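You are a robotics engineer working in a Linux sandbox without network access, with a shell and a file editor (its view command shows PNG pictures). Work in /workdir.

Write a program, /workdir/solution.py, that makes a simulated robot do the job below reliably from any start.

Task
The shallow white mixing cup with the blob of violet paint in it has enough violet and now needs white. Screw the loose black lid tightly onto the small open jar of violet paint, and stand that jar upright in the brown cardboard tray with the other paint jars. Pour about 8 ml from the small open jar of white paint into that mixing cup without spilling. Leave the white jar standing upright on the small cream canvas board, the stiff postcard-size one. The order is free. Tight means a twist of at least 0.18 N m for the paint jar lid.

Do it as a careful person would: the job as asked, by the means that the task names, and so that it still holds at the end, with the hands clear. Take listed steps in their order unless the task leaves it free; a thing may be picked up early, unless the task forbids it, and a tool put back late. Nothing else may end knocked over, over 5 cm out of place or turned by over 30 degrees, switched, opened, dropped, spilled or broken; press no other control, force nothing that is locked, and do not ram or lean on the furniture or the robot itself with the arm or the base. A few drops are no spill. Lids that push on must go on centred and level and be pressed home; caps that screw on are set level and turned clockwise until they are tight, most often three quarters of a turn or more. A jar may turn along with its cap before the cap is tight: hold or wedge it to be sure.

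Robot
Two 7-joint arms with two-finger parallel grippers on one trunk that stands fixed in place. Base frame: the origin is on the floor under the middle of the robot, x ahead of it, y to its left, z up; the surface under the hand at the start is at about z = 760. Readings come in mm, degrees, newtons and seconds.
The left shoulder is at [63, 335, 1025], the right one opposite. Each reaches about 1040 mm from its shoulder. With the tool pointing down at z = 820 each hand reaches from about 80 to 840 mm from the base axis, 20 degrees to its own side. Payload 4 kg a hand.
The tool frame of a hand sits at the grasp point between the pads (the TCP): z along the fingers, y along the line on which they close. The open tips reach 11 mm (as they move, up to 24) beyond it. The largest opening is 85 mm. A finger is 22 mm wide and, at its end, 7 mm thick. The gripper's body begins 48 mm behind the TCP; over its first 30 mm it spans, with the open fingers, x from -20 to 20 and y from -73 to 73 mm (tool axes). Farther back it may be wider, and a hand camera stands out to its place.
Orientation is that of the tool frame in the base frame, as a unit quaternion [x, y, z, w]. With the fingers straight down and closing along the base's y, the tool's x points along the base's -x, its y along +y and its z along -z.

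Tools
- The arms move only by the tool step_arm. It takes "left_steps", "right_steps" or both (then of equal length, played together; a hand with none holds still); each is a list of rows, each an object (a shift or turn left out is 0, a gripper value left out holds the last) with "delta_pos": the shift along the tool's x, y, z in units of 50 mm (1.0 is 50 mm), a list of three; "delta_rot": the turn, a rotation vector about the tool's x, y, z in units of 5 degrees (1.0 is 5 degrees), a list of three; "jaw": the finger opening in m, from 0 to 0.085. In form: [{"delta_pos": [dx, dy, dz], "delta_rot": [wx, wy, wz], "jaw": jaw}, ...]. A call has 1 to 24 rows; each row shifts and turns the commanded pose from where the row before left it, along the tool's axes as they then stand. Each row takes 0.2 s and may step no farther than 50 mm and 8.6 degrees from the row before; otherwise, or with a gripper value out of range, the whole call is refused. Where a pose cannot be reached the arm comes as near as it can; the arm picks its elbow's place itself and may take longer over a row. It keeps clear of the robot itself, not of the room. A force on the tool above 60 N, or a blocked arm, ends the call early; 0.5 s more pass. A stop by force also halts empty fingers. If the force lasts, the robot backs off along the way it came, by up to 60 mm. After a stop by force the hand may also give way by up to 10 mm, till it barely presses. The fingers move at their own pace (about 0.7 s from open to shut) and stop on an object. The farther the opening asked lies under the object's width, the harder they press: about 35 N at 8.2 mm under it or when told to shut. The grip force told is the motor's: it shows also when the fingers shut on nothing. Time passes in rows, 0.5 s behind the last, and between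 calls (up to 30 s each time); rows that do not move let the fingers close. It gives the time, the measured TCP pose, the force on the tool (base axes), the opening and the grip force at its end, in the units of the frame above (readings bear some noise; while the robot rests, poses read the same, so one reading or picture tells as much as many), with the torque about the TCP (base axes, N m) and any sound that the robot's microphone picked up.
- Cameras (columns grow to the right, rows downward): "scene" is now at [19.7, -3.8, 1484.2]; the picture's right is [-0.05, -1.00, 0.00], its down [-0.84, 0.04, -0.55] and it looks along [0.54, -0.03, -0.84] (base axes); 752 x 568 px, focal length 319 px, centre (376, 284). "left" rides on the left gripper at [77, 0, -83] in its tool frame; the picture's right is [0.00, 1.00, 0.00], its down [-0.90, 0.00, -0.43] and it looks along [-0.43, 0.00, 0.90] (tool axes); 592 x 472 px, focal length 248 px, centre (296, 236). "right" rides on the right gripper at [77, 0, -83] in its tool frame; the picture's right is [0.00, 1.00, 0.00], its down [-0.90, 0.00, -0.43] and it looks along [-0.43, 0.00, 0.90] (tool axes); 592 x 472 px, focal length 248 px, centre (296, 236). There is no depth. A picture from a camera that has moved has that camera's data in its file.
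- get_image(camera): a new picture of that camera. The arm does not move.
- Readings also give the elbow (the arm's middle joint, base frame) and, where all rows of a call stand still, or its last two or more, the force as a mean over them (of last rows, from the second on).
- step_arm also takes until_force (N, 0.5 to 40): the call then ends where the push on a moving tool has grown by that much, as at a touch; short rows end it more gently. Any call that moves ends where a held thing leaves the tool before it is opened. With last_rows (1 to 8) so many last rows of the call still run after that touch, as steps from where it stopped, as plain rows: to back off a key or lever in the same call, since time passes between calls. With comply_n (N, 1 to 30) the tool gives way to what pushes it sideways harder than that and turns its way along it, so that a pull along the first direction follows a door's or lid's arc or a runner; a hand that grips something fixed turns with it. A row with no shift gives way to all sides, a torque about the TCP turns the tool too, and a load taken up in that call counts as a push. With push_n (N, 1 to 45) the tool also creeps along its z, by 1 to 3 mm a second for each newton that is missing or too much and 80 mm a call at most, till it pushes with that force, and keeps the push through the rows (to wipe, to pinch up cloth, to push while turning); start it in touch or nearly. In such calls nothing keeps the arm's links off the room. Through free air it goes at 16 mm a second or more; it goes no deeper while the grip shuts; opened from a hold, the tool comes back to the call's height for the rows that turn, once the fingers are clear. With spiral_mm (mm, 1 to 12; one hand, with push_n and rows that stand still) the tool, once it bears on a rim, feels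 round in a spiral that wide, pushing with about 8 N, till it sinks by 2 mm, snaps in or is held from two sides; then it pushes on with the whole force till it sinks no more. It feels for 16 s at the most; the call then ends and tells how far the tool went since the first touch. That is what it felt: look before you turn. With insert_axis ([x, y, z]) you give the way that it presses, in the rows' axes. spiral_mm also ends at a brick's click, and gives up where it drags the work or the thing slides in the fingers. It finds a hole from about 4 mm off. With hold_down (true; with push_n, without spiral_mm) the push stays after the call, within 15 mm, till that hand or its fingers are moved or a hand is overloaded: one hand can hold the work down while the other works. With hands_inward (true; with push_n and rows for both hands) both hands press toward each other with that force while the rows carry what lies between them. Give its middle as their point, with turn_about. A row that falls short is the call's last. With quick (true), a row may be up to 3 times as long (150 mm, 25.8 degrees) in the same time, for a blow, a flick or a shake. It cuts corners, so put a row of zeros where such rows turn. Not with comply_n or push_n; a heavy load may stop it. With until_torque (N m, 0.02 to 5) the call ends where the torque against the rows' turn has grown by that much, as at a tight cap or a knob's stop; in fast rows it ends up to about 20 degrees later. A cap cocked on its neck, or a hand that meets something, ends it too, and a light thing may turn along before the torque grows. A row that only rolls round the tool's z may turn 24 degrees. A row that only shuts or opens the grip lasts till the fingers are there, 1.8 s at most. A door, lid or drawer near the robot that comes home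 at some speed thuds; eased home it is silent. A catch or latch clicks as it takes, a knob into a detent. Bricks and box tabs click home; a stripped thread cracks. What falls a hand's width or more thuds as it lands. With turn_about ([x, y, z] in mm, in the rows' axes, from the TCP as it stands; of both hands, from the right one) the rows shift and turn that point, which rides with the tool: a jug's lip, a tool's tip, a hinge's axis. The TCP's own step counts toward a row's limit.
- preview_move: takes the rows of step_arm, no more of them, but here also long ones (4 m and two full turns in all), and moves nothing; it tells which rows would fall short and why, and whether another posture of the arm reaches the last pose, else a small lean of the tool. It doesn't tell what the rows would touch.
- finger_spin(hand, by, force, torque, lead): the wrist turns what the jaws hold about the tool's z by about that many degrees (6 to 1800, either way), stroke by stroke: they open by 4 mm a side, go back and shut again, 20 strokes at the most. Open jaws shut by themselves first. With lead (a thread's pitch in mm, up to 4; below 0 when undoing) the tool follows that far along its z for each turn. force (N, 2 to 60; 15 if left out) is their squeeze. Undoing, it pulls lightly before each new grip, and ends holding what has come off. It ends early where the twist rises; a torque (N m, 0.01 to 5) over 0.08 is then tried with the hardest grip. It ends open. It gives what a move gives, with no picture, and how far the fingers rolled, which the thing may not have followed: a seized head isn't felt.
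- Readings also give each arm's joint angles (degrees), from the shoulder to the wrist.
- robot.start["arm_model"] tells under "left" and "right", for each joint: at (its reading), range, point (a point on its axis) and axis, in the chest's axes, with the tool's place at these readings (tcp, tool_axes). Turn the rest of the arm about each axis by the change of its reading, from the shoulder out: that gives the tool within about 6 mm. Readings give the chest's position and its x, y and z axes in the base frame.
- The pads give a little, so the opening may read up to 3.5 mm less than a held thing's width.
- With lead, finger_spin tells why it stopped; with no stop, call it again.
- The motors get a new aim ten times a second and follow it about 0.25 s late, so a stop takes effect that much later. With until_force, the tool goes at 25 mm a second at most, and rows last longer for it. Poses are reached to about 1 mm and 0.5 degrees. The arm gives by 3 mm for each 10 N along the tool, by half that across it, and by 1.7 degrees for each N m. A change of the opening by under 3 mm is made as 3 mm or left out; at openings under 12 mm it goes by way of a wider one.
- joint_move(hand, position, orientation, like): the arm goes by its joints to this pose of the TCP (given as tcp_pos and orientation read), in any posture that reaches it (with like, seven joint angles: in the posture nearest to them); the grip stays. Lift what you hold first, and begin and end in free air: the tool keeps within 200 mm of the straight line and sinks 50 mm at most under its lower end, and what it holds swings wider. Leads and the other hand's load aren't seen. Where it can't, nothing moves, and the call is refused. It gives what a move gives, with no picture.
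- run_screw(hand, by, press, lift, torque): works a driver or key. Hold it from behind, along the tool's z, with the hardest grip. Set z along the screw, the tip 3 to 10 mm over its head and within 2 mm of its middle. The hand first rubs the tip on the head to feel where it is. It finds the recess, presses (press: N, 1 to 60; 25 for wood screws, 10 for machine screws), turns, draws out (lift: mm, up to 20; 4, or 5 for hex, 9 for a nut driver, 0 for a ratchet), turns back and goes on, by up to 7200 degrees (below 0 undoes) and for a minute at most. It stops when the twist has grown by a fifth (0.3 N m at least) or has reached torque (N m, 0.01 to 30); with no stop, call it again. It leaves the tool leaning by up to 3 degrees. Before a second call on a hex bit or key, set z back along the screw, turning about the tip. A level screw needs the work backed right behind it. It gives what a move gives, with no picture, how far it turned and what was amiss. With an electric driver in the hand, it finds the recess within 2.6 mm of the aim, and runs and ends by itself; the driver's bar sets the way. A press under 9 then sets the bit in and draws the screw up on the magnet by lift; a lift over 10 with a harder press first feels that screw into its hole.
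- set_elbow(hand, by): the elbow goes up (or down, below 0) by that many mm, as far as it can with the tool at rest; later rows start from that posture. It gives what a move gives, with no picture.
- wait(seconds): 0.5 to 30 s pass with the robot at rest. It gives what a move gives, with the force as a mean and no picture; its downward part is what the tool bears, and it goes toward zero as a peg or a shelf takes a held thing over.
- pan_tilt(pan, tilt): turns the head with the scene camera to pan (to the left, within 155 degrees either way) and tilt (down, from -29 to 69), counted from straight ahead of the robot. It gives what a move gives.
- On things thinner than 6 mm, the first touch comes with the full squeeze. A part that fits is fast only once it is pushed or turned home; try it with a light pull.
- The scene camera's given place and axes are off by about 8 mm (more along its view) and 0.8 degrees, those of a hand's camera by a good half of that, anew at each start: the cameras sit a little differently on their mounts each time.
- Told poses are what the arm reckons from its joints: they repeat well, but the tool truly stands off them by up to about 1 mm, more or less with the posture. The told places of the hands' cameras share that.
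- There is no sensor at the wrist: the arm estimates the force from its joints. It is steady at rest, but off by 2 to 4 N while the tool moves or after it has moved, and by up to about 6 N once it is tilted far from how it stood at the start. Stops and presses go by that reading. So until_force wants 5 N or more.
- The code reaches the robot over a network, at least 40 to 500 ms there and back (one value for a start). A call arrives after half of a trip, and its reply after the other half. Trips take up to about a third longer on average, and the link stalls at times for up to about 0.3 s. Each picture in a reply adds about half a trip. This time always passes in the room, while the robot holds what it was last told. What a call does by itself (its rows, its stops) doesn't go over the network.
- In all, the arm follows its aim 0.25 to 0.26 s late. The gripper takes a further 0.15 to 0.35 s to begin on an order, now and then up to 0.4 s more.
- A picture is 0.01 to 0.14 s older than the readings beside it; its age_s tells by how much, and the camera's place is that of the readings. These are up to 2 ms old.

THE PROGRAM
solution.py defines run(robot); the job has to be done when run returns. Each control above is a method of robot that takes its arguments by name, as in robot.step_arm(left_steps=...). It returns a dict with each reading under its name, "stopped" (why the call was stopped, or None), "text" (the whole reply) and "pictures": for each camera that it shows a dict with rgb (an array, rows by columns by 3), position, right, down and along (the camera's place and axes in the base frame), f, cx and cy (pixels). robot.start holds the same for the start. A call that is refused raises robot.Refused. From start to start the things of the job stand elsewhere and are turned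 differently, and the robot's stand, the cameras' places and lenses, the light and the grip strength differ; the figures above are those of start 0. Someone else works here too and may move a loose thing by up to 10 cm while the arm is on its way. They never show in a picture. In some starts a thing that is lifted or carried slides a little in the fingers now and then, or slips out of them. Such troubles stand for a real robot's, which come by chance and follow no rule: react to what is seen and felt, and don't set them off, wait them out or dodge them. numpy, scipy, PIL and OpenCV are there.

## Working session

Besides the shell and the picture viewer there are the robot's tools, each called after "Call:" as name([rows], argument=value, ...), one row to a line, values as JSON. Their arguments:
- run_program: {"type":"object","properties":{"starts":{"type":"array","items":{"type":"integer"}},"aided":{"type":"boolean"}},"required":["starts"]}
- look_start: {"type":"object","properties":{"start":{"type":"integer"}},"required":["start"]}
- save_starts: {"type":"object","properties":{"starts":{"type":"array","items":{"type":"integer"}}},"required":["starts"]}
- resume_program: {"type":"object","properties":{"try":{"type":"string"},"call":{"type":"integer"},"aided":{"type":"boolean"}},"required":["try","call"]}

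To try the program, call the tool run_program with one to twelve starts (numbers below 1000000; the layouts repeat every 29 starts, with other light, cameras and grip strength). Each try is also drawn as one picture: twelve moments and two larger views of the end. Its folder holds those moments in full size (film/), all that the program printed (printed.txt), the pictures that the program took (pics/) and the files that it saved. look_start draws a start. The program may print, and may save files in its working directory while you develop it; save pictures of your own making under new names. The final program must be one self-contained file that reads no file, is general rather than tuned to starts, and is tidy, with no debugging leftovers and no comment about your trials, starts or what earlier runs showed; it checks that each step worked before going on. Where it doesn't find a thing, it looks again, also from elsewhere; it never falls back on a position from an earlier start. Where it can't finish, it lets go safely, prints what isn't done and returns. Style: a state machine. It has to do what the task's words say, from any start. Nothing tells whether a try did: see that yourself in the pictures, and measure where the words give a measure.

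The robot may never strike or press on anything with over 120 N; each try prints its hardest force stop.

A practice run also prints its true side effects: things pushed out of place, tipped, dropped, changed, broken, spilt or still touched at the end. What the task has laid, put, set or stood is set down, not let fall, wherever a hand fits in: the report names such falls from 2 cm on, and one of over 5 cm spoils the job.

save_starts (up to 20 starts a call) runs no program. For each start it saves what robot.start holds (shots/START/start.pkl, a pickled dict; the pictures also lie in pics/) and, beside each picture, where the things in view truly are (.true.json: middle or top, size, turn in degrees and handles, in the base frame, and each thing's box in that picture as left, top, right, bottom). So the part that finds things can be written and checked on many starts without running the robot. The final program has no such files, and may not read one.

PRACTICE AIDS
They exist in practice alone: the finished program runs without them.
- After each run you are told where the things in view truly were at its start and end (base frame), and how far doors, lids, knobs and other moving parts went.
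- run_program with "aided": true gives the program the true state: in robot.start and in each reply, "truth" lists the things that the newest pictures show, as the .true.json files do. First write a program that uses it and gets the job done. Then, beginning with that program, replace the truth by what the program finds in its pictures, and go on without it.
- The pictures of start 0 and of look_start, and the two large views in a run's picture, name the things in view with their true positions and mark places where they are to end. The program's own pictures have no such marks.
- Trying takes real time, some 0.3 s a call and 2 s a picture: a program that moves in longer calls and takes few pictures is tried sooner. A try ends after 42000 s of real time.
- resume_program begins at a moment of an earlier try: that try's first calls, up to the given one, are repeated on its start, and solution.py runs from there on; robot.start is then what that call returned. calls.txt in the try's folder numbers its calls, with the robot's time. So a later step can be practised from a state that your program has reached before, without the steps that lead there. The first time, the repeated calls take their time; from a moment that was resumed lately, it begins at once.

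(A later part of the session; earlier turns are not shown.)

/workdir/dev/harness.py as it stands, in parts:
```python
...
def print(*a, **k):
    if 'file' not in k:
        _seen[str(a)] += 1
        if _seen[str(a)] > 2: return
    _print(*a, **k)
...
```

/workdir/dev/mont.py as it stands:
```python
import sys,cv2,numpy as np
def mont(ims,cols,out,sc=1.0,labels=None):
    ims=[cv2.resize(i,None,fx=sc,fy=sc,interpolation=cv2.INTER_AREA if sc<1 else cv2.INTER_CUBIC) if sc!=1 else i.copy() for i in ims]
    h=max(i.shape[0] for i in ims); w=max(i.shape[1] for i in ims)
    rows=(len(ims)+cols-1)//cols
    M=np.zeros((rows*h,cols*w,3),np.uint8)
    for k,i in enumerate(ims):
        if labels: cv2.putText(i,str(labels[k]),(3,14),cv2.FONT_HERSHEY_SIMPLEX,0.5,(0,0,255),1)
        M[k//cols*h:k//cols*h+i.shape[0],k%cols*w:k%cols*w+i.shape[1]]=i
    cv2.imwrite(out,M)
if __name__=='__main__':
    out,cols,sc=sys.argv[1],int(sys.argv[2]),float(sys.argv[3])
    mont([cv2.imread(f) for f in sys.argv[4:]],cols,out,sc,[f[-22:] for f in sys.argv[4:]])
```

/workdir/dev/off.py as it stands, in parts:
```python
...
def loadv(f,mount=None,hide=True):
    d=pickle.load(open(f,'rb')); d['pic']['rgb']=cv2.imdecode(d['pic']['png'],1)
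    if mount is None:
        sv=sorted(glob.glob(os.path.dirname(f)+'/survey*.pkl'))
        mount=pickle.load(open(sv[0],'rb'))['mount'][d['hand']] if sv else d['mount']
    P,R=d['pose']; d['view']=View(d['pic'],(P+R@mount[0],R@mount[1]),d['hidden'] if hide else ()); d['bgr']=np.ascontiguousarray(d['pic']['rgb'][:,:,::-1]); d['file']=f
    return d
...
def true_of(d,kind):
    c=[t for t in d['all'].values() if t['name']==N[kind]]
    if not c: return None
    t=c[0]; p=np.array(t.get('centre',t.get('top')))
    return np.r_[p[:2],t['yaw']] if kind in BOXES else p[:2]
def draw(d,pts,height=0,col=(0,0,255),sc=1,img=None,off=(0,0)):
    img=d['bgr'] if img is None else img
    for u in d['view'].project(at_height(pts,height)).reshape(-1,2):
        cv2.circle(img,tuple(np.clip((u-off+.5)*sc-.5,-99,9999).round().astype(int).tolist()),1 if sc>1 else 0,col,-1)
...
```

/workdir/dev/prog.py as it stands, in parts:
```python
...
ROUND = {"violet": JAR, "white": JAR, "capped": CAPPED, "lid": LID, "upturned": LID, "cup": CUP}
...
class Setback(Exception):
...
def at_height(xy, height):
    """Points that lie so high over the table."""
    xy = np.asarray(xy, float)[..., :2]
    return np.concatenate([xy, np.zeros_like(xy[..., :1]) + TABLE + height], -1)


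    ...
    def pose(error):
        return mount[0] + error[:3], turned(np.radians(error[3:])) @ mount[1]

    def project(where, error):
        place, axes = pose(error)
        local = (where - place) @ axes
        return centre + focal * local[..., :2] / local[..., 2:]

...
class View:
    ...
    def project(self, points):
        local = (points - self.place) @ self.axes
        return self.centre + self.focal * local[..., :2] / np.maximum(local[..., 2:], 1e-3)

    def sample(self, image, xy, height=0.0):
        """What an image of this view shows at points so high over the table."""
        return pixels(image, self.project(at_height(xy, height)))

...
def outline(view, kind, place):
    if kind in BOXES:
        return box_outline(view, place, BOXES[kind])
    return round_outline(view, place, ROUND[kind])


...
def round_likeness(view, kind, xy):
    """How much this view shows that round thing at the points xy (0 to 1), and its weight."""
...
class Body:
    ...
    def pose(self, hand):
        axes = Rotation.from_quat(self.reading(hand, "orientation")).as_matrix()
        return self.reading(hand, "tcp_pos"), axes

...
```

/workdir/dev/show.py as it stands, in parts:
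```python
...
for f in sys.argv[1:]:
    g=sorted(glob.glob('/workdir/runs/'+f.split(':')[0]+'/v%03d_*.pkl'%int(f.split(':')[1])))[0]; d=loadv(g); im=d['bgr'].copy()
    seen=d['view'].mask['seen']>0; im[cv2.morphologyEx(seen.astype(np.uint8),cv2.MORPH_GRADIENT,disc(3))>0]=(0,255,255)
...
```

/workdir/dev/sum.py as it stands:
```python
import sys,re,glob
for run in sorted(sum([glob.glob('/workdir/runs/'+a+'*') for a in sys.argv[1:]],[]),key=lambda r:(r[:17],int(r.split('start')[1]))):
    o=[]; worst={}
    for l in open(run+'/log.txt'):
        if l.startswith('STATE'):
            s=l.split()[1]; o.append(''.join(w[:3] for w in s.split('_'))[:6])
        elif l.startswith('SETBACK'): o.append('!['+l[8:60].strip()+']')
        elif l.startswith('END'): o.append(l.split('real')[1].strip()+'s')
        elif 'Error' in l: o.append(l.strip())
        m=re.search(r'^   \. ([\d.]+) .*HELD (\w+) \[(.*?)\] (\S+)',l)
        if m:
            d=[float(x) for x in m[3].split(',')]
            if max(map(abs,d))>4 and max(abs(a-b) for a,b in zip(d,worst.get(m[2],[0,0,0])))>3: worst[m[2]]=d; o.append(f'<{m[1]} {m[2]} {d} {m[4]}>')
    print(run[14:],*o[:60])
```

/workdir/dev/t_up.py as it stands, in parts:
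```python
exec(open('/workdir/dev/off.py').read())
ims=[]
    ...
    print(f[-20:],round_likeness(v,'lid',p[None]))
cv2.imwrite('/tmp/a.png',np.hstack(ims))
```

Call:
run_program(starts=[0,2,13,22,25,17,19,20], aided=true)

```text
start 0: the program ran to its end; ended at 1359 s after 430 calls; force stops 0; side effects: none; picture: runs/012_start0/film.png
truly, at the start (base frame, mm): violet paint jar middle [644.0, -135.0, 779.0], turned 71.0 degrees; paint tray top [829.0, 162.0, 761.0], turned -7.0 degrees; white paint jar middle [263.0, 264.0, 779.0], turned 4.0 degrees; mixing cup middle [269.0, 165.0, 775.0], turned 144.0 degrees; postcard-size canvas board middle [264.0, -59.0, 762.0], turned -98.0 degrees; blank drawing sheet middle [545.0, 435.0, 760.0], its own corners [[464.0, 534.0, 760.0], [479.0, 325.0, 760.0], [626.0, 335.0, 760.0], [612.0, 545.0, 760.0]], 100% lying open; bottle cap middle [520.0, 250.0, 766.0], turned -90.0 degrees; spare mixing cup middle [560.0, -255.0, 775.0], turned -50.0 degrees; paint jar lid middle [600.0, 240.0, 765.0], turned -90.0 degrees; grass painting middle [561.0, 49.0, 760.0], its own corners [[487.0, 153.0, 760.0], [490.0, -58.0, 760.0], [638.0, -55.0, 760.0], [637.0, 155.0, 760.0]], 100% lying open; desk fan vanes middle [793.0, 587.0, 1025.0], turned to 0.0 degrees (shut 0.0, open 180.0); water jar middle [720.0, -205.0, 804.0], turned -90.0 degrees; round paintbrush middle [572.0, -350.0, 771.0], turned 0.0 degrees; bottle cap middle [778.0, 365.0, 768.0], turned -90.0 degrees; wide bottle cap middle [778.0, 318.0, 768.0], turned -50.0 degrees; paint jar lid middle [758.0, 198.0, 796.0], turned 5.0 degrees
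truly, at the end (base frame, mm): violet paint jar middle [575.0, -65.0, 779.0], turned 75.0 degrees; paint tray top [829.0, 162.0, 761.0], turned -7.0 degrees; white paint jar middle [266.0, -59.0, 783.0], turned 25.0 degrees; mixing cup middle [269.0, 165.0, 775.0], turned 144.0 degrees; postcard-size canvas board middle [264.0, -59.0, 762.0], turned -98.0 degrees; paint jar lid middle [575.0, -65.0, 794.0], turned 51.0 degrees; blank drawing sheet middle [545.0, 435.0, 760.0], its own corners [[464.0, 534.0, 760.0], [479.0, 325.0, 760.0], [626.0, 335.0, 760.0], [612.0, 545.0, 760.0]], 100% lying open; grass painting middle [561.0, 50.0, 760.0], its own corners [[487.0, 153.0, 760.0], [490.0, -58.0, 760.0], [638.0, -54.0, 760.0], [637.0, 155.0, 760.0]], 100% lying open; spare mixing cup middle [560.0, -255.0, 775.0], turned -50.0 degrees; pen cap middle [625.0, 643.0, 766.0], turned 5.0 degrees; bottle cap middle [520.0, 250.0, 766.0], turned -90.0 degrees; wide flat paintbrush middle [360.0, -426.0, 764.0], turned -90.0 degrees; sketch pen middle [620.0, 696.0, 765.0], turned 5.0 degrees; round paintbrush middle [572.0, -350.0, 771.0], turned 0.0 degrees; desk fan vanes middle [793.0, 587.0, 1025.0], turned to 0.0 degrees (shut 0.0, open 180.0); fine liner brush middle [570.0, -390.0, 770.0], turned 0.0 degrees
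truly, parts that move: desk fan vanes turns from 0 (shut) to 180 (open) degrees: 0 at the start, 0 to 0 on the way, 0 at the end
Setback: the lid slipped out of the left hand.
Setback: the capped violet jar slipped out of the right hand.
Setback: the capped violet jar is not where it was.
Setback: the capped violet jar is not where it was.
Setback: there is no clear way to handle the white jar.
Setback: there is no clear way to handle the white jar.
Not done: standing the violet jar in the tray.

start 2: the program ran to its end; ended at 996 s after 337 calls; force stops 0; side effects: none; picture: runs/012_start2/film.png
truly, at the start (base frame, mm): violet paint jar middle [453.0, 170.0, 779.0], turned 96.0 degrees; paint tray top [847.0, -37.0, 761.0], turned -7.0 degrees; white paint jar middle [222.0, 227.0, 779.0], turned 114.0 degrees; mixing cup middle [351.0, -42.0, 775.0], turned 77.0 degrees; postcard-size canvas board middle [263.0, -174.0, 762.0], turned -18.0 degrees; bottle cap middle [520.0, 200.0, 766.0], turned -90.0 degrees; paint jar lid middle [600.0, 190.0, 765.0], turned -90.0 degrees; blank drawing sheet middle [545.0, 385.0, 760.0], its own corners [[464.0, 484.0, 760.0], [479.0, 275.0, 760.0], [626.0, 285.0, 760.0], [612.0, 495.0, 760.0]], 100% lying open; spare mixing cup middle [560.0, -305.0, 775.0], turned -50.0 degrees; grass painting middle [561.0, -1.0, 760.0], its own corners [[487.0, 103.0, 760.0], [490.0, -108.0, 760.0], [638.0, -105.0, 760.0], [637.0, 105.0, 760.0]], 100% lying open; water jar middle [720.0, -255.0, 804.0], turned -90.0 degrees; round paintbrush middle [572.0, -400.0, 771.0], turned 0.0 degrees
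truly, at the end (base frame, mm): violet paint jar middle [915.0, -29.0, 781.0], turned 132.0 degrees; paint tray top [847.0, -37.0, 761.0], turned -7.0 degrees; white paint jar middle [260.0, -172.0, 783.0], turned 94.0 degrees; mixing cup middle [351.0, -42.0, 775.0], turned 77.0 degrees; postcard-size canvas board middle [263.0, -174.0, 762.0], turned -18.0 degrees; spare mixing cup middle [560.0, -305.0, 775.0], turned -50.0 degrees; blank drawing sheet middle [545.0, 385.0, 760.0], its own corners [[464.0, 484.0, 760.0], [479.0, 275.0, 760.0], [626.0, 285.0, 760.0], [612.0, 495.0, 760.0]], 100% lying open; wide flat paintbrush middle [360.0, -476.0, 764.0], turned -90.0 degrees; pen cap middle [625.0, 593.0, 766.0], turned 5.0 degrees; grass painting middle [561.0, -1.0, 760.0], its own corners [[487.0, 103.0, 760.0], [490.0, -108.0, 760.0], [638.0, -105.0, 760.0], [637.0, 105.0, 760.0]], 100% lying open; sketch pen middle [620.0, 646.0, 765.0], turned 5.0 degrees; desk fan vanes middle [793.0, 537.0, 1025.0], turned to 0.0 degrees (shut 0.0, open 180.0); bottle cap middle [520.0, 200.0, 766.0], turned -90.0 degrees
truly, parts that move: desk fan vanes turns from 0 (shut) to 180 (open) degrees: 0 at the start, 0 to 0 on the way, 0 at the end
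Setback: the violet jar is not seen standing in the tray.
Setback: the capped violet jar is not where it was.
Setback: there is no clear way to handle the capped violet jar.
Setback: the capped violet jar is not to be seen.
Setback: there is no clear way to handle the capped violet jar.
Not done: standing the violet jar in the tray.

start 13: the program ran to its end; ended at 1201 s after 379 calls; force stops 0; side effects: none; picture: runs/012_start13/film.png
truly, at the start (base frame, mm): violet paint jar middle [497.0, 95.0, 779.0], turned 152.0 degrees; paint tray top [819.0, 33.0, 761.0], turned -15.0 degrees; white paint jar middle [363.0, 304.0, 779.0], turned -1.0 degrees; mixing cup middle [320.0, 201.0, 775.0], turned -177.0 degrees; postcard-size canvas board middle [250.0, -24.0, 762.0], turned -6.0 degrees; blank drawing sheet middle [545.0, 385.0, 760.0], its own corners [[464.0, 484.0, 760.0], [479.0, 275.0, 760.0], [626.0, 285.0, 760.0], [612.0, 495.0, 760.0]], 100% lying open; desk fan vanes middle [793.0, 537.0, 1025.0], turned to 0.0 degrees (shut 0.0, open 180.0); bottle cap middle [520.0, 200.0, 766.0], turned -90.0 degrees; grass painting middle [561.0, -1.0, 760.0], its own corners [[487.0, 103.0, 760.0], [490.0, -108.0, 760.0], [638.0, -105.0, 760.0], [637.0, 105.0, 760.0]], 100% lying open; pen cap middle [625.0, 593.0, 766.0], turned 5.0 degrees; paint jar lid middle [600.0, 190.0, 765.0], turned -90.0 degrees
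truly, at the end (base frame, mm): violet paint jar middle [883.0, 35.0, 781.0], turned 45.0 degrees; paint tray top [819.0, 33.0, 761.0], turned -15.0 degrees; white paint jar middle [419.0, 260.0, 779.0], turned 67.0 degrees; mixing cup middle [320.0, 201.0, 775.0], turned -177.0 degrees; postcard-size canvas board middle [250.0, -24.0, 762.0], turned -6.0 degrees; water bottle cap middle [850.0, -170.0, 867.0], turned -90.0 degrees; small water bottle middle [850.0, -170.0, 816.0], turned -90.0 degrees; water jar middle [720.0, -255.0, 804.0], turned -90.0 degrees; paint jar lid middle [788.0, 13.0, 796.0], turned -29.0 degrees; paint jar lid middle [740.0, 26.0, 796.0], turned -7.0 degrees; thick round paintbrush middle [862.0, -341.0, 843.0], turned 87.0 degrees; paint jar lid middle [836.0, 0.0, 796.0], turned 5.0 degrees; red paint jar middle [788.0, 13.0, 781.0], turned -29.0 degrees; green paint jar middle [740.0, 26.0, 781.0], turned -7.0 degrees; paint jar lid middle [885.0, -12.0, 796.0], turned -20.0 degrees; yellow paint jar middle [836.0, 0.0, 781.0], turned 5.0 degrees
truly, parts that move: desk fan vanes turns from 0 (shut) to 180 (open) degrees: 0 at the start, 0 to 0 on the way, 0 at the end
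Setback: the violet jar is not seen standing in the tray.
Setback: the capped violet jar is not where it was.
Setback: there is no clear way on with the white jar.
Setback: there is no clear way to handle the white jar.
Setback: there is no clear way on with the white jar.
Setback: there is no clear way to handle the white jar.
Not done: pouring the white paint, standing the white jar on the board.

start 22: the program ran to its end; ended at 547 s after 259 calls; force stops 0; side effects: none; picture: runs/012_start22/film.png
truly, at the start (base frame, mm): violet paint jar middle [645.0, 69.0, 779.0], turned 21.0 degrees; paint tray top [925.0, -2.0, 761.0], turned -160.0 degrees; white paint jar middle [434.0, 188.0, 779.0], turned 65.0 degrees; mixing cup middle [504.0, -34.0, 775.0], turned 19.0 degrees; postcard-size canvas board middle [737.0, -220.0, 762.0], turned 171.0 degrees; grass painting middle [711.0, -50.0, 760.0], its own corners [[637.0, 53.0, 760.0], [640.0, -158.0, 760.0], [788.0, -154.0, 760.0], [787.0, 55.0, 760.0]], 100% lying open; bottle cap middle [670.0, 150.0, 766.0], turned -90.0 degrees
truly, at the end (base frame, mm): violet paint jar middle [905.0, -31.0, 781.0], turned 7.0 degrees; paint tray top [925.0, -2.0, 761.0], turned -160.0 degrees; white paint jar middle [737.0, -217.0, 783.0], turned 85.0 degrees; mixing cup middle [504.0, -34.0, 775.0], turned 19.0 degrees; postcard-size canvas board middle [737.0, -220.0, 762.0], turned 171.0 degrees; grass painting middle [711.0, -51.0, 760.0], its own corners [[636.0, 51.0, 760.0], [642.0, -160.0, 760.0], [789.0, -154.0, 760.0], [786.0, 55.0, 760.0]], 100% lying open; water jar middle [870.0, -305.0, 804.0], turned -90.0 degrees; spare mixing cup middle [710.0, -355.0, 775.0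], turned -50.0 degrees; paint jar lid middle [846.0, -2.0, 796.0], turned -165.0 degrees; blue paint jar middle [846.0, -2.0, 781.0], turned -165.0 degrees; paint jar lid middle [905.0, -31.0, 796.0], turned 163.0 degrees; water bottle cap middle [1000.0, -220.0, 867.0], turned -90.0 degrees; paint jar lid middle [893.0, 15.0, 796.0], turned -140.0 degrees; wide flat paintbrush middle [510.0, -526.0, 764.0], turned -90.0 degrees; yellow paint jar middle [893.0, 15.0, 781.0], turned -140.0 degrees; small water bottle middle [1000.0, -220.0, 816.0], turned -90.0 degrees
truly, parts that move: spare paint drawer slides from 0 (shut) to 320 (open) mm: 0 at the start, 0 to 0 on the way, 0 at the end; pen drawer slides from 0 (shut) to 320 (open) mm: 0 at the start, 0 to 0 on the way, 0 at the end
Setback: the capped violet jar slipped out of the right hand.
The job is done.

start 25: the program ran to its end; ended at 487 s after 224 calls; force stops 0; side effects: none; picture: runs/012_start25/film.png
truly, at the start (base frame, mm): violet paint jar middle [801.0, -174.0, 779.0], turned 153.0 degrees; white paint jar middle [465.0, 172.0, 779.0], turned 58.0 degrees; mixing cup middle [304.0, 51.0, 775.0], turned -85.0 degrees; postcard-size canvas board middle [393.0, -134.0, 762.0], turned 19.0 degrees; spare mixing cup middle [610.0, -355.0, 775.0], turned -50.0 degrees; grass painting middle [611.0, -51.0, 760.0], its own corners [[537.0, 53.0, 760.0], [540.0, -158.0, 760.0], [688.0, -155.0, 760.0], [687.0, 55.0, 760.0]], 100% lying open; round paintbrush middle [622.0, -450.0, 771.0], turned 0.0 degrees; water jar middle [770.0, -305.0, 804.0], turned -90.0 degrees; fine liner brush middle [620.0, -490.0, 770.0], turned 0.0 degrees; brush rest middle [675.0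, -470.0, 770.0], turned -90.0 degrees; wide flat paintbrush middle [410.0, -526.0, 764.0], turned -90.0 degrees; bottle cap middle [570.0, 150.0, 766.0], turned -90.0 degrees; spare paint drawer middle [453.0, -430.0, 656.0], slid to 0.0 (shut 0.0, open 320.0); blank drawing sheet middle [595.0, 335.0, 760.0], its own corners [[514.0, 434.0, 760.0], [529.0, 225.0, 760.0], [676.0, 235.0, 760.0], [662.0, 445.0, 760.0]], 100% lying open; paint jar lid middle [650.0, 140.0, 765.0], turned -90.0 degrees; paint jar lid middle [798.0, -33.0, 796.0], turned 56.0 degrees
truly, at the end (base frame, mm): violet paint jar middle [892.0, 46.0, 781.0], turned -157.0 degrees; white paint jar middle [395.0, -134.0, 783.0], turned 50.0 degrees; mixing cup middle [304.0, 51.0, 775.0], turned -85.0 degrees; postcard-size canvas board middle [393.0, -134.0, 762.0], turned 19.0 degrees; wide flat paintbrush middle [410.0, -526.0, 764.0], turned -90.0 degrees; grass painting middle [611.0, -51.0, 760.0], its own corners [[537.0, 53.0, 760.0], [540.0, -158.0, 760.0], [688.0, -155.0, 760.0], [687.0, 55.0, 760.0]], 100% lying open; bottle cap middle [570.0, 150.0, 766.0], turned -90.0 degrees; sponge middle [580.0, -610.0, 776.0]; fine liner brush middle [620.0, -490.0, 770.0], turned 0.0 degrees; round paintbrush middle [622.0, -450.0, 771.0], turned 0.0 degrees; spare mixing cup middle [610.0, -355.0, 775.0], turned -50.0 degrees; spare paint drawer middle [453.0, -430.0, 656.0], slid to 0.0 (shut 0.0, open 320.0); brush rest middle [675.0, -470.0, 770.0], turned -90.0 degrees; paint jar lid middle [798.0, -33.0, 796.0], turned 56.0 degrees; black paint jar middle [798.0, -33.0, 781.0], turned 56.0 degrees; water jar middle [770.0, -305.0, 804.0], turned -90.0 degrees
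truly, parts that move: spare paint drawer slides from 0 (shut) to 320 (open) mm: 0 at the start, 0 to 0 on the way, 0 at the end; pen drawer slides from 0 (shut) to 320 (open) mm: 0 at the start, 0 to 0 on the way, 0 at the end
The job is done.

start 17: the program ran to its end; ended at 438 s after 213 calls; force stops 0; side effects: none; picture: runs/012_start17/film.png
truly, at the start (base frame, mm): violet paint jar middle [485.0, -132.0, 779.0], turned 163.0 degrees; paint tray top [845.0, 30.0, 761.0], turned -144.0 degrees; white paint jar middle [331.0, 271.0, 779.0], turned 43.0 degrees; mixing cup middle [426.0, 46.0, 775.0], turned -176.0 degrees; postcard-size canvas board middle [340.0, -151.0, 762.0], turned -3.0 degrees; bottle cap middle [520.0, 250.0, 766.0], turned -90.0 degrees; spare mixing cup middle [560.0, -255.0, 775.0], turned -50.0 degrees; paint jar lid middle [600.0, 240.0, 765.0], turned -90.0 degrees; grass painting middle [561.0, 50.0, 760.0], its own corners [[487.0, 153.0, 760.0], [490.0, -58.0, 760.0], [638.0, -54.0, 760.0], [637.0, 155.0, 760.0]], 100% lying open; round paintbrush middle [572.0, -350.0, 771.0], turned 0.0 degrees; water jar middle [720.0, -205.0, 804.0], turned -90.0 degrees; fine liner brush middle [571.0, -390.0, 770.0], turned 0.0 degrees; blank drawing sheet middle [545.0, 435.0, 760.0], its own corners [[464.0, 535.0, 760.0], [479.0, 325.0, 760.0], [626.0, 335.0, 760.0], [611.0, 545.0, 760.0]], 100% lying open; brush rest middle [625.0, -370.0, 770.0], turned -90.0 degrees; wide flat paintbrush middle [360.0, -426.0, 764.0], turned -90.0 degrees
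truly, at the end (base frame, mm): violet paint jar middle [811.0, -23.0, 781.0], turned 151.0 degrees; white paint jar middle [342.0, -152.0, 783.0], turned 33.0 degrees; mixing cup middle [426.0, 46.0, 775.0], turned -176.0 degrees; postcard-size canvas board middle [340.0, -151.0, 762.0], turned -3.0 degrees; spare mixing cup middle [560.0, -255.0, 775.0], turned -50.0 degrees; wide flat paintbrush middle [360.0, -426.0, 764.0], turned -90.0 degrees; blank drawing sheet middle [545.0, 435.0, 760.0], its own corners [[464.0, 535.0, 760.0], [479.0, 325.0, 760.0], [626.0, 335.0, 760.0], [611.0, 545.0, 760.0]], 100% lying open; grass painting middle [561.0, 50.0, 760.0], its own corners [[487.0, 153.0, 760.0], [490.0, -58.0, 760.0], [638.0, -54.0, 760.0], [637.0, 155.0, 760.0]], 100% lying open; pen cap middle [625.0, 643.0, 766.0], turned 5.0 degrees; bottle cap middle [520.0, 250.0, 766.0], turned -90.0 degrees; water jar middle [720.0, -205.0, 804.0], turned -90.0 degrees; sponge middle [530.0, -510.0, 776.0]; sketch pen middle [620.0, 696.0, 765.0], turned 5.0 degrees; desk fan vanes middle [793.0, 588.0, 1025.0], turned to 0.0 degrees (shut 0.0, open 180.0)
truly, parts that move: desk fan vanes turns from 0 (shut) to 180 (open) degrees: 0 at the start, 0 to 0 on the way, 0 at the end
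The job is done.

start 19: the program ran to its end; ended at 465 s after 226 calls; force stops 0; side effects: none; picture: runs/012_start19/film.png
truly, at the start (base frame, mm): violet paint jar middle [559.0, -83.0, 779.0], turned 51.0 degrees; paint tray top [791.0, -14.0, 761.0], turned -73.0 degrees; white paint jar middle [288.0, 176.0, 779.0], turned -36.0 degrees; mixing cup middle [416.0, -116.0, 775.0], turned 163.0 degrees; postcard-size canvas board middle [268.0, -152.0, 762.0], turned -110.0 degrees; bottle cap middle [520.0, 200.0, 766.0], turned -90.0 degrees; paint jar lid middle [600.0, 190.0, 765.0], turned -90.0 degrees; blank drawing sheet middle [545.0, 385.0, 760.0], its own corners [[464.0, 484.0, 760.0], [479.0, 275.0, 760.0], [626.0, 285.0, 760.0], [612.0, 495.0, 760.0]], 100% lying open; spare mixing cup middle [560.0, -305.0, 775.0], turned -50.0 degrees; grass painting middle [561.0, -1.0, 760.0], its own corners [[487.0, 103.0, 760.0], [490.0, -108.0, 760.0], [638.0, -105.0, 760.0], [637.0, 105.0, 760.0]], 100% lying open; paint jar lid middle [743.0, 50.0, 796.0], turned -65.0 degrees; small bottle cap middle [778.0, 221.0, 769.0], turned -10.0 degrees; wide bottle cap middle [778.0, 268.0, 768.0], turned -50.0 degrees; round paintbrush middle [572.0, -400.0, 771.0], turned 0.0 degrees; green paint jar middle [743.0, 50.0, 781.0], turned -65.0 degrees; bottle cap middle [778.0, 315.0, 768.0], turned -90.0 degrees
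truly, at the end (base frame, mm): violet paint jar middle [822.0, -40.0, 781.0], turned 43.0 degrees; paint tray top [791.0, -14.0, 761.0], turned -73.0 degrees; white paint jar middle [270.0, -154.0, 783.0], turned -26.0 degrees; mixing cup middle [416.0, -116.0, 775.0], turned 163.0 degrees; postcard-size canvas board middle [268.0, -152.0, 762.0], turned -110.0 degrees; wide flat paintbrush middle [360.0, -476.0, 764.0], turned -90.0 degrees; sponge middle [530.0, -560.0, 776.0]; fine liner brush middle [570.0, -440.0, 770.0], turned 0.0 degrees; round paintbrush middle [572.0, -400.0, 771.0], turned 0.0 degrees; grass painting middle [561.0, -1.0, 760.0], its own corners [[487.0, 103.0, 760.0], [490.0, -108.0, 760.0], [638.0, -105.0, 760.0], [637.0, 105.0, 760.0]], 100% lying open; brush rest middle [625.0, -420.0, 770.0], turned -90.0 degrees; spare mixing cup middle [560.0, -305.0, 775.0], turned -50.0 degrees; bottle cap middle [520.0, 200.0, 766.0], turned -90.0 degrees
truly, parts that move: desk fan vanes turns from 0 (shut) to 180 (open) degrees: 0 at the start, 0 to 0 on the way, 0 at the end
The job is done.

start 20: the program ran to its end; ended at 1030 s after 325 calls; force stops 0; side effects: none; picture: runs/012_start20/film.png
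truly, at the start (base frame, mm): violet paint jar middle [549.0, -92.0, 779.0], turned 59.0 degrees; paint tray top [779.0, -9.0, 761.0], turned 175.0 degrees; white paint jar middle [368.0, 14.0, 779.0], turned -3.0 degrees; mixing cup middle [287.0, 58.0, 775.0], turned 175.0 degrees; postcard-size canvas board middle [239.0, -186.0, 762.0], turned 121.0 degrees; bottle cap middle [520.0, 200.0, 766.0], turned -90.0 degrees; paint jar lid middle [600.0, 190.0, 765.0], turned -90.0 degrees; blank drawing sheet middle [545.0, 385.0, 760.0], its own corners [[464.0, 484.0, 760.0], [479.0, 275.0, 760.0], [626.0, 285.0, 760.0], [612.0, 495.0, 760.0]], 100% lying open; spare mixing cup middle [560.0, -305.0, 775.0], turned -50.0 degrees; round paintbrush middle [572.0, -400.0, 771.0], turned 0.0 degrees; grass painting middle [561.0, -1.0, 760.0], its own corners [[487.0, 103.0, 760.0], [490.0, -108.0, 760.0], [638.0, -105.0, 760.0], [637.0, 105.0, 760.0]], 100% lying open; paint jar lid middle [706.0, 24.0, 796.0], turned 170.0 degrees; wide bottle cap middle [778.0, 268.0, 768.0], turned -50.0 degrees; small bottle cap middle [778.0, 221.0, 769.0], turned -10.0 degrees; wide flat paintbrush middle [360.0, -476.0, 764.0], turned -90.0 degrees; fine liner brush middle [570.0, -440.0, 770.0], turned 0.0 degrees
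truly, at the end (base frame, mm): white paint jar middle [239.0, -185.0, 783.0], turned 10.0 degrees; mixing cup middle [287.0, 58.0, 775.0], turned 175.0 degrees; postcard-size canvas board middle [239.0, -186.0, 762.0], turned 121.0 degrees; wide flat paintbrush middle [360.0, -476.0, 764.0], turned -90.0 degrees; sponge middle [530.0, -560.0, 776.0]; fine liner brush middle [570.0, -440.0, 770.0], turned 0.0 degrees; round paintbrush middle [572.0, -400.0, 771.0], turned 0.0 degrees; brush rest middle [625.0, -420.0, 770.0], turned -90.0 degrees; spare mixing cup middle [560.0, -305.0, 775.0], turned -50.0 degrees; grass painting middle [561.0, -1.0, 760.0], its own corners [[487.0, 103.0, 760.0], [491.0, -108.0, 760.0], [638.0, -105.0, 760.0], [637.0, 105.0, 760.0]], 100% lying open
truly, parts that move: desk fan vanes turns from 0 (shut) to 180 (open) degrees: 0 at the start, 0 to 0 on the way, 0 at the end
Setback: the capped violet jar is not where it was.
Setback: the capped violet jar is not where it was.
Not done: standing the violet jar in the tray.
```

```bash
cd /workdir && python3 dev/sum.py 012 | cut -c1-900; grep -h -A0 spiral runs/012*/log.txt | sed -E 's/ q \[[^]]*\]//; s/ Tz [-0-9.]+ [-0-9.]+//; s/step_ l 2 \{[^}]*\}//; s/the left tool went since the first touch://; s/stopped in row 2 \(left hand\)://' | cut -c1-190
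```

```text
012_start0 sur brilid holjar shijar holjar taklid <167.4 lid [61.0, -4.1, -144.5] 7> ![the lid slipped out of the left hand] rec sur brilid holjar taklid sealid scrlid takcap stocap <480.6 capped [-32.0, -30.0, -15.0] 0> ![the capped violet jar slipped out of the right hand] rec sur takcap ![the capped violet jar is not where it was] rec sur takcap ![the capped violet jar is not where it was] rec sur takcap ![the capped violet jar is not where it was] rec sur takcap ![the capped violet jar is not where it was] rec sur takcap ![the capped violet jar is not where it was] rec sur takwhi ![there is no clear way to handle the white jar] rec sur takwhi ![there is no clear way to handle the white jar] rec sur takwhi pou plawhi <1344.0 white [-5.0, -0.3, -3.2] 10> fin 2066s
012_start2 sur brilid holjar taklid sealid scrlid takcap stocap ![the violet jar is not seen standing in the tray] rec sur takcap ![the capped violet jar is not where it was] rec sur takcap ![there is no clear way to handle the capped violet ja] rec sur rec sur takcap takcap ![there is no clear way to handle the capped violet ja] rec sur takcap ![there is no clear way to handle the capped violet ja] rec sur takcap ![there is no clear way to handle the capped violet ja] rec sur takwhi pou plawhi fin 1639s
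012_start13 sur brilid holjar taklid sealid scrlid takcap stocap ![the violet jar is not seen standing in the tray] rec sur takcap ![the capped violet jar is not where it was] rec sur takwhi pou ![there is no clear way on with the white jar] rec sur takwhi ![there is no clear way to handle the white jar] rec sur takwhi pou ![there is no clear way on with the white jar] rec sur takwhi pou ![there is no clear way on with the white jar] rec sur takwhi ![there is no clear way to handle the white jar] rec sur takwhi pou ![there is no clear way on with the white jar] rec sur takwhi pou ![there is no clear way on with the white jar] rec sur fin 1663s
012_start17 sur brilid holjar taklid sealid scrlid takcap stocap takwhi pou plawhi fin 868s
012_start19 sur brilid holjar shijar holjar taklid sealid scrlid takcap stocap takwhi pou plawhi fin 872s
012_start20 sur brilid holjar taklid sealid scrlid takcap ![the capped violet jar is not where it was] rec sur takcap ![the capped violet jar is not where it was] rec sur takcap ![the capped violet jar is not where it was] rec sur takcap ![the capped violet jar is not where it was] rec sur takcap ![the capped violet jar is not where it was] rec sur takcap ![the capped violet jar is not where it was] rec sur takcap ![the capped violet jar is not where it was] rec sur takwhi pou plawhi fin 1640s
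012_start22 sur brilid holjar taklid sealid scrlid takcap stocap <332.6 capped [-0.7, 1.6, -35.8] 0> ![the capped violet jar slipped out of the right hand] rec sur takcap stocap takwhi pou plawhi fin 1034s
012_start25 sur brilid holjar shijar holjar taklid sealid scrlid takcap stocap takwhi pou plawhi fin 944s
   . 329.0  [541.2, -94.7, 31.4, 18.3, -0.7] w 29.0 34.9 F [0.3, 1.3, 1.1] HELD lid [0.6, -0.5, 1.6] 0  [-2.0, 2.4, -5.6]  it sank and bears again, or is held from two sides; the commanded p
--
   . 130.1  [496.4, 93.7, 32.8, 138.4, 0.3] w 28.9 27.0 F [0.4, 1.4, 0.1] HELD lid [0.6, 0.0, 0.2] 0  [0.2, 0.1, -5.1]  it sank and bears again, or is held from two sides; the commanded pose
--
   . 139.1  [495.5, -129.7, 37.7, 98.0, -0.3] w 28.8 28.8 F [-0.8, 1.7, 7.5] HELD lid [0.6, -0.6, 0.3] 0  [8.3, 3.0, 0.0]
--
   . 156.0  [487.0, -132.0, 32.3, 97.7, -0.2] w 28.8 28.5 F [1.4, -0.1, 1.2] HELD lid [0.0, 0.0, 0.7] 0  [-0.2, 0.1, -5.4]  it sank and bears again, or is held from two sides; the commanded 
--
   . 173.7  [458.8, 0.4, 32.4, 17.9, 0.4] w 28.8 33.0 F [0.3, -0.2, 1.5] HELD lid [0.4, 0.5, 0.6] 0  [-4.0, -0.4, -5.3]  it sank and bears again, or is held from two sides; the commanded pos
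--
   . 144.5  [454.1, 169.1, 32.4, 137.8, -0.1] w 28.8 36.7 F [-0.5, 0.0, 7.1] HELD lid [0.7, 0.8, 0.6] 0  [0.7, -0.2, 0.0]
--
   . 132.6  [548.5, -93.9, 32.8, 17.8, -0.1] w 28.8 33.7 F [0.0, -1.4, 1.7] HELD lid [1.7, 0.4, 0.2] 0  [-0.8, 3.0, -5.3]  it sank and bears again, or is held from two sides; the commanded p
--
   . 181.5  [643.9, 68.2, 32.5, 98.6, -0.1] w 28.7 29.7 F [0.6, -0.4, 1.5] HELD lid [0.8, -0.2, 0.5] 0  [-1.6, -1.7, -5.4]  it sank and bears again, or is held from two sides; the commanded 
--
   . 179.0  [599.4, 81.2, 32.4, 97.9, -0.0] w 29.2 35.1 F [-0.7, -2.2, 0.4] HELD lid [0.9, 0.3, 0.6] 0  [-2.5, -1.0, -5.4]  it sank and bears again, or is held from two sides; the commanded 
```

```bash
cd /workdir && cat > dev/c.sh <<'E'
c(){ sed -E 's/ q \[[^]]*\]//; s/ Tz [-0-9.]+ [-0-9.]+//; s/step_ //; s/; the commanded pose.*//; s/stopped in row/STOP/; s/the force on the tool changed by as much as was asked/force/' | cut -c1-${1:-190}; }
s(){ n=$(grep -n SETBACK runs/$1/log.txt | sed -n ${2}p | cut -d: -f1); echo "== $1"; sed -n "$((n-$3)),$((n+$4))p" runs/$1/log.txt | c; }
E
. dev/c.sh; s 012_start0 1 4 0; s 012_start0 2 5 0; s 012_start22 1 6 0; grep 'HELD white' runs/012_start0/log.txt | c | awk 'NR%4==1' | cut -c1-150 | tail -9;  grep 'HELD white' runs/012_start0/log.txt | tail -6 | c; for r in 0 20 2 13; do grep -h -m2 -B1 'find capped 135.0 None' runs/012_start$r/log.txt | cut -c1-80; done; grep -B1 'not seen standing' runs/012_start{2,13}/log.txt | cut -c1-100
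```

```text
== 012_start0
   . 161.5 l 2  [599.8, 240.7, -0.6, 20.0, -0.1] w 45.1 0.0 F [1.5, 0.7, 1.4]
   . 162.4 l 2  [600.9, 241.5, -0.1, 19.5, 0.3] w 45.1 0.1 F [0.3, 0.5, -0.8]
   . 164.0 l 2  [600.9, 241.6, 0.0, 19.5, 0.3] w 28.7 34.8 F [0.1, 0.4, -0.8]
   . 167.4 l 13  [600.9, 241.4, 145.8, 19.6, 0.6] w 0.0 28.4 F [0.4, 1.0, -1.5] HELD lid [61.0, -4.1, -144.5] 7 heard: thud STOP 13 (left hand): the held thing left the tool
SETBACK the lid slipped out of the left hand
== 012_start0
   . 477.8 r 2  [538.7, -96.0, 0.2, -20.2, 58.2] w 29.0 34.9 F [2.1, -0.6, 1.3]
STATE stow_capped 477.8 real 682
  plan 58.0 capped cost 4.17 [722.3, 73.2, 15.0, 40.0, 58.0] [864.6, 178.2, 2.0, 50.0, 58.0] [15.0, 75.0]  0.1s
   . 479.1 r 2  [538.3, -95.9, 14.5, -20.2, 58.1] w 29.0 35.5 F [1.7, -0.8, -0.2] HELD capped [2.6, 0.9, -0.5] 0
   . 480.6 r 11  [606.0, -33.9, 15.0, 1.9, 58.0] w 0.0 25.5 F [1.0, -0.9, 0.8] HELD capped [-32.0, -30.0, -15.0] 0 STOP 5 (right hand): the held thing left the tool
SETBACK the capped violet jar slipped out of the right hand
== 012_start22
   . 328.3 r 10 {'until_force': 7.0} [644.7, 67.3, -0.3, 60.1, 58.1] w 43.9 0.2 F [-1.4, -1.5, 1.9]
   . 329.4 r 2  [644.6, 67.4, -0.3, 60.1, 58.1] w 43.9 0.1 F [-1.5, -1.4, 1.7]
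   . 331.0 r 2  [644.0, 67.7, -0.2, 60.1, 58.0] w 29.0 30.1 F [-1.3, -0.1, 2.3]
STATE stow_capped 331.0 real 559
  plan 58.0 capped cost 2.64 [821.1, -92.3, 35.0, 40.0, 58.0] [908.3, -32.3, 2.0, 50.0, 58.0] [35.0, 35.0]  0.2s
   . 332.6 r 3  [644.7, 67.8, 35.8, 60.0, 58.0] w 0.0 24.4 F [-2.7, 1.5, 0.9] HELD capped [-0.7, 1.6, -35.8] 0 STOP 3 (right hand): the held thing left the tool
SETBACK the capped violet jar slipped out of the right hand
   . 1296.9 r 5  [260.9, 262.9, 54.3, 109.9, 52.0] w 30.4 34.7 F [1.3, -0.3, 1.4] HELD white [-0.3, -1.1, -0.3] 1
   . 1306.5 r 13  [297.6, 158.0, 52.2, 169.9, 11.6] w 30.4 35.2 F [0.7, -0.8, 1.8] HELD white [-2.1, -0.3, -1.4] 38
   . 1315.2 r 2  [302.8, 157.2, 57.6, 170.1, -23.2] w 30.4 34.7 F [2.5, -1.4, 0.4] HELD white [-2.1, -1.0, -1.7] 72
   . 1324.2 r 2  [298.5, 158.0, 62.8, 169.9, -42.1] w 30.4 35.0 F [0.8, -2.6, 1.7] HELD white [-2.5, -0.8, -1.2] 91
   . 1337.8 r 12  [275.3, 161.3, 42.3, 169.7, 51.8] w 30.4 34.7 F [0.4, 0.0, 2.7] HELD white [-2.8, -0.1, -1.4] 3
   . 1346.4 r 1  [354.0, -165.3, 53.1, 130.1, 52.2] w 30.4 35.3 F [0.1, 0.6, 1.4] HELD white [-5.3, -0.8, -3.1] 10
   . 1354.1 r 15 {'until_force': 7.0} [264.4, -59.1, 9.3, 130.1, 51.9] w 30.4 34.5 F [1.0, -1.1, 3.1] HELD white [-5.4, -0.3, -3.3] 10 STOP 8 (right h
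   . 1344.0 r 14  [353.5, -165.3, 53.2, 130.1, 52.3] w 30.4 35.3 F [0.1, 0.5, 1.7] HELD white [-5.0, -0.3, -3.2] 10
   . 1346.4 r 1  [354.0, -165.3, 53.1, 130.1, 52.2] w 30.4 35.3 F [0.1, 0.6, 1.4] HELD white [-5.3, -0.8, -3.1] 10
   . 1348.2 r 6  [263.6, -58.8, 53.4, 129.8, 52.0] w 30.4 35.5 F [1.6, -0.9, 1.6] HELD white [-5.3, -1.4, -3.4] 10
   . 1349.3 r 2  [263.8, -59.1, 53.2, 129.8, 52.1] w 30.4 35.2 F [1.4, -0.6, 1.9] HELD white [-5.6, -0.7, -3.2] 10
   . 1351.9 r 10 {'until_force': 7.0} [264.2, -59.3, 16.5, 130.3, 51.8] w 30.4 35.8 F [0.4, -0.6, 2.6] HELD white [-5.3, -0.3, -3.5] 10
   . 1354.1 r 15 {'until_force': 7.0} [264.4, -59.1, 9.3, 130.1, 51.9] w 30.4 34.5 F [1.0, -1.1, 3.1] HELD white [-5.4, -0.3, -3.3] 10 STOP 8 (right hand): force
  pic 33 left
  find capped 135.0 None ERR [575.0, -65.0, 779.0] 0.0s
--
  pic 41 left
  find capped 135.0 None ERR [575.0, -65.0, 779.0] 0.0s
  pic 12 right
  find capped 135.0 None ERR [549.0, -94.0, 779.0] 0.0s
--
  pic 19 right
  find capped 135.0 None ERR [549.0, -94.0, 779.0] 0.0s
  pic 23 right
  find capped 135.0 None ERR [915.0, -29.0, 781.0] 0.0s
  pic 23 right
  find capped 135.0 None ERR [883.0, 35.0, 781.0] 0.0s
runs/012_start2/log.txt-  pic 16 left
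runs/012_start2/log.txt:SETBACK the violet jar is not seen standing in the tray
--
runs/012_start13/log.txt-  pic 16 left
runs/012_start13/log.txt:SETBACK the violet jar is not seen standing in the tray
```

```bash
cd /workdir && cat > dev/crop.py <<'E'
"""crop.py kind run:pic ... -> crops round the true place with colour classes"""
exec(open('/workdir/dev/off.py').read())
kind=sys.argv[1]; ims=[]
for f in sys.argv[2:]:
    g=sorted(glob.glob('/workdir/runs/'+f.split(':')[0]+'/v%03d_*.pkl'%int(f.split(':')[1])))[0]; d=loadv(g); v=d['view']; p=true_of(d,kind)[:2]
    u=v.project(at_height(p,20)).astype(int); r=50
    def cut(a): return cv2.copyMakeBorder(a,r,r,r,r,0)[u[1]:u[1]+2*r,u[0]:u[0]+2*r]
    m=np.dstack([v.mask['pale'],v.mask['dark'],v.mask['brown']])*200+55*v.mask['seen'][...,None]
    im=cv2.resize(np.vstack([cut(d['bgr']),cut(m.astype(np.uint8))]),None,fx=3,fy=3,interpolation=cv2.INTER_CUBIC)
    draw(d,outline(v,kind,p)[0],0,(0,0,255),3,im,u-r); ims.append(im)
    hsv=cv2.cvtColor(v.rgb,cv2.COLOR_RGB2HSV); print(f,'like',np.round(round_likeness(v,kind,p[None]),2).ravel(),'level',round(v.level,2),'top hsv',v.sample(hsv,p[None],ROUND[kind][-1,1]).round(2))
cv2.imwrite('/tmp/a.png',np.hstack(ims))
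E
python3 dev/crop.py capped 012_start0:33 012_start20:12 012_start2:16 012_start13:16 012_start17:12
```

```text
012_start0:33 like [0.42 1.14] level 0.81 top hsv [[40.8   0.07  0.34]]
012_start20:12 like [0.33 0.79] level 0.67 top hsv [[2.1216e+02 1.2000e-01 3.7000e-01]]
012_start2:16 like [0.75 0.78] level 0.67 top hsv [[1.5518e+02 4.0000e-02 1.8000e-01]]
012_start13:16 like [0.38 0.79] level 0.93 top hsv [[2.0224e+02 1.1000e-01 3.0000e-01]]
012_start17:12 like [0.01 0.05] level 0.72 top hsv [[253.41   0.75   0.32]]
```

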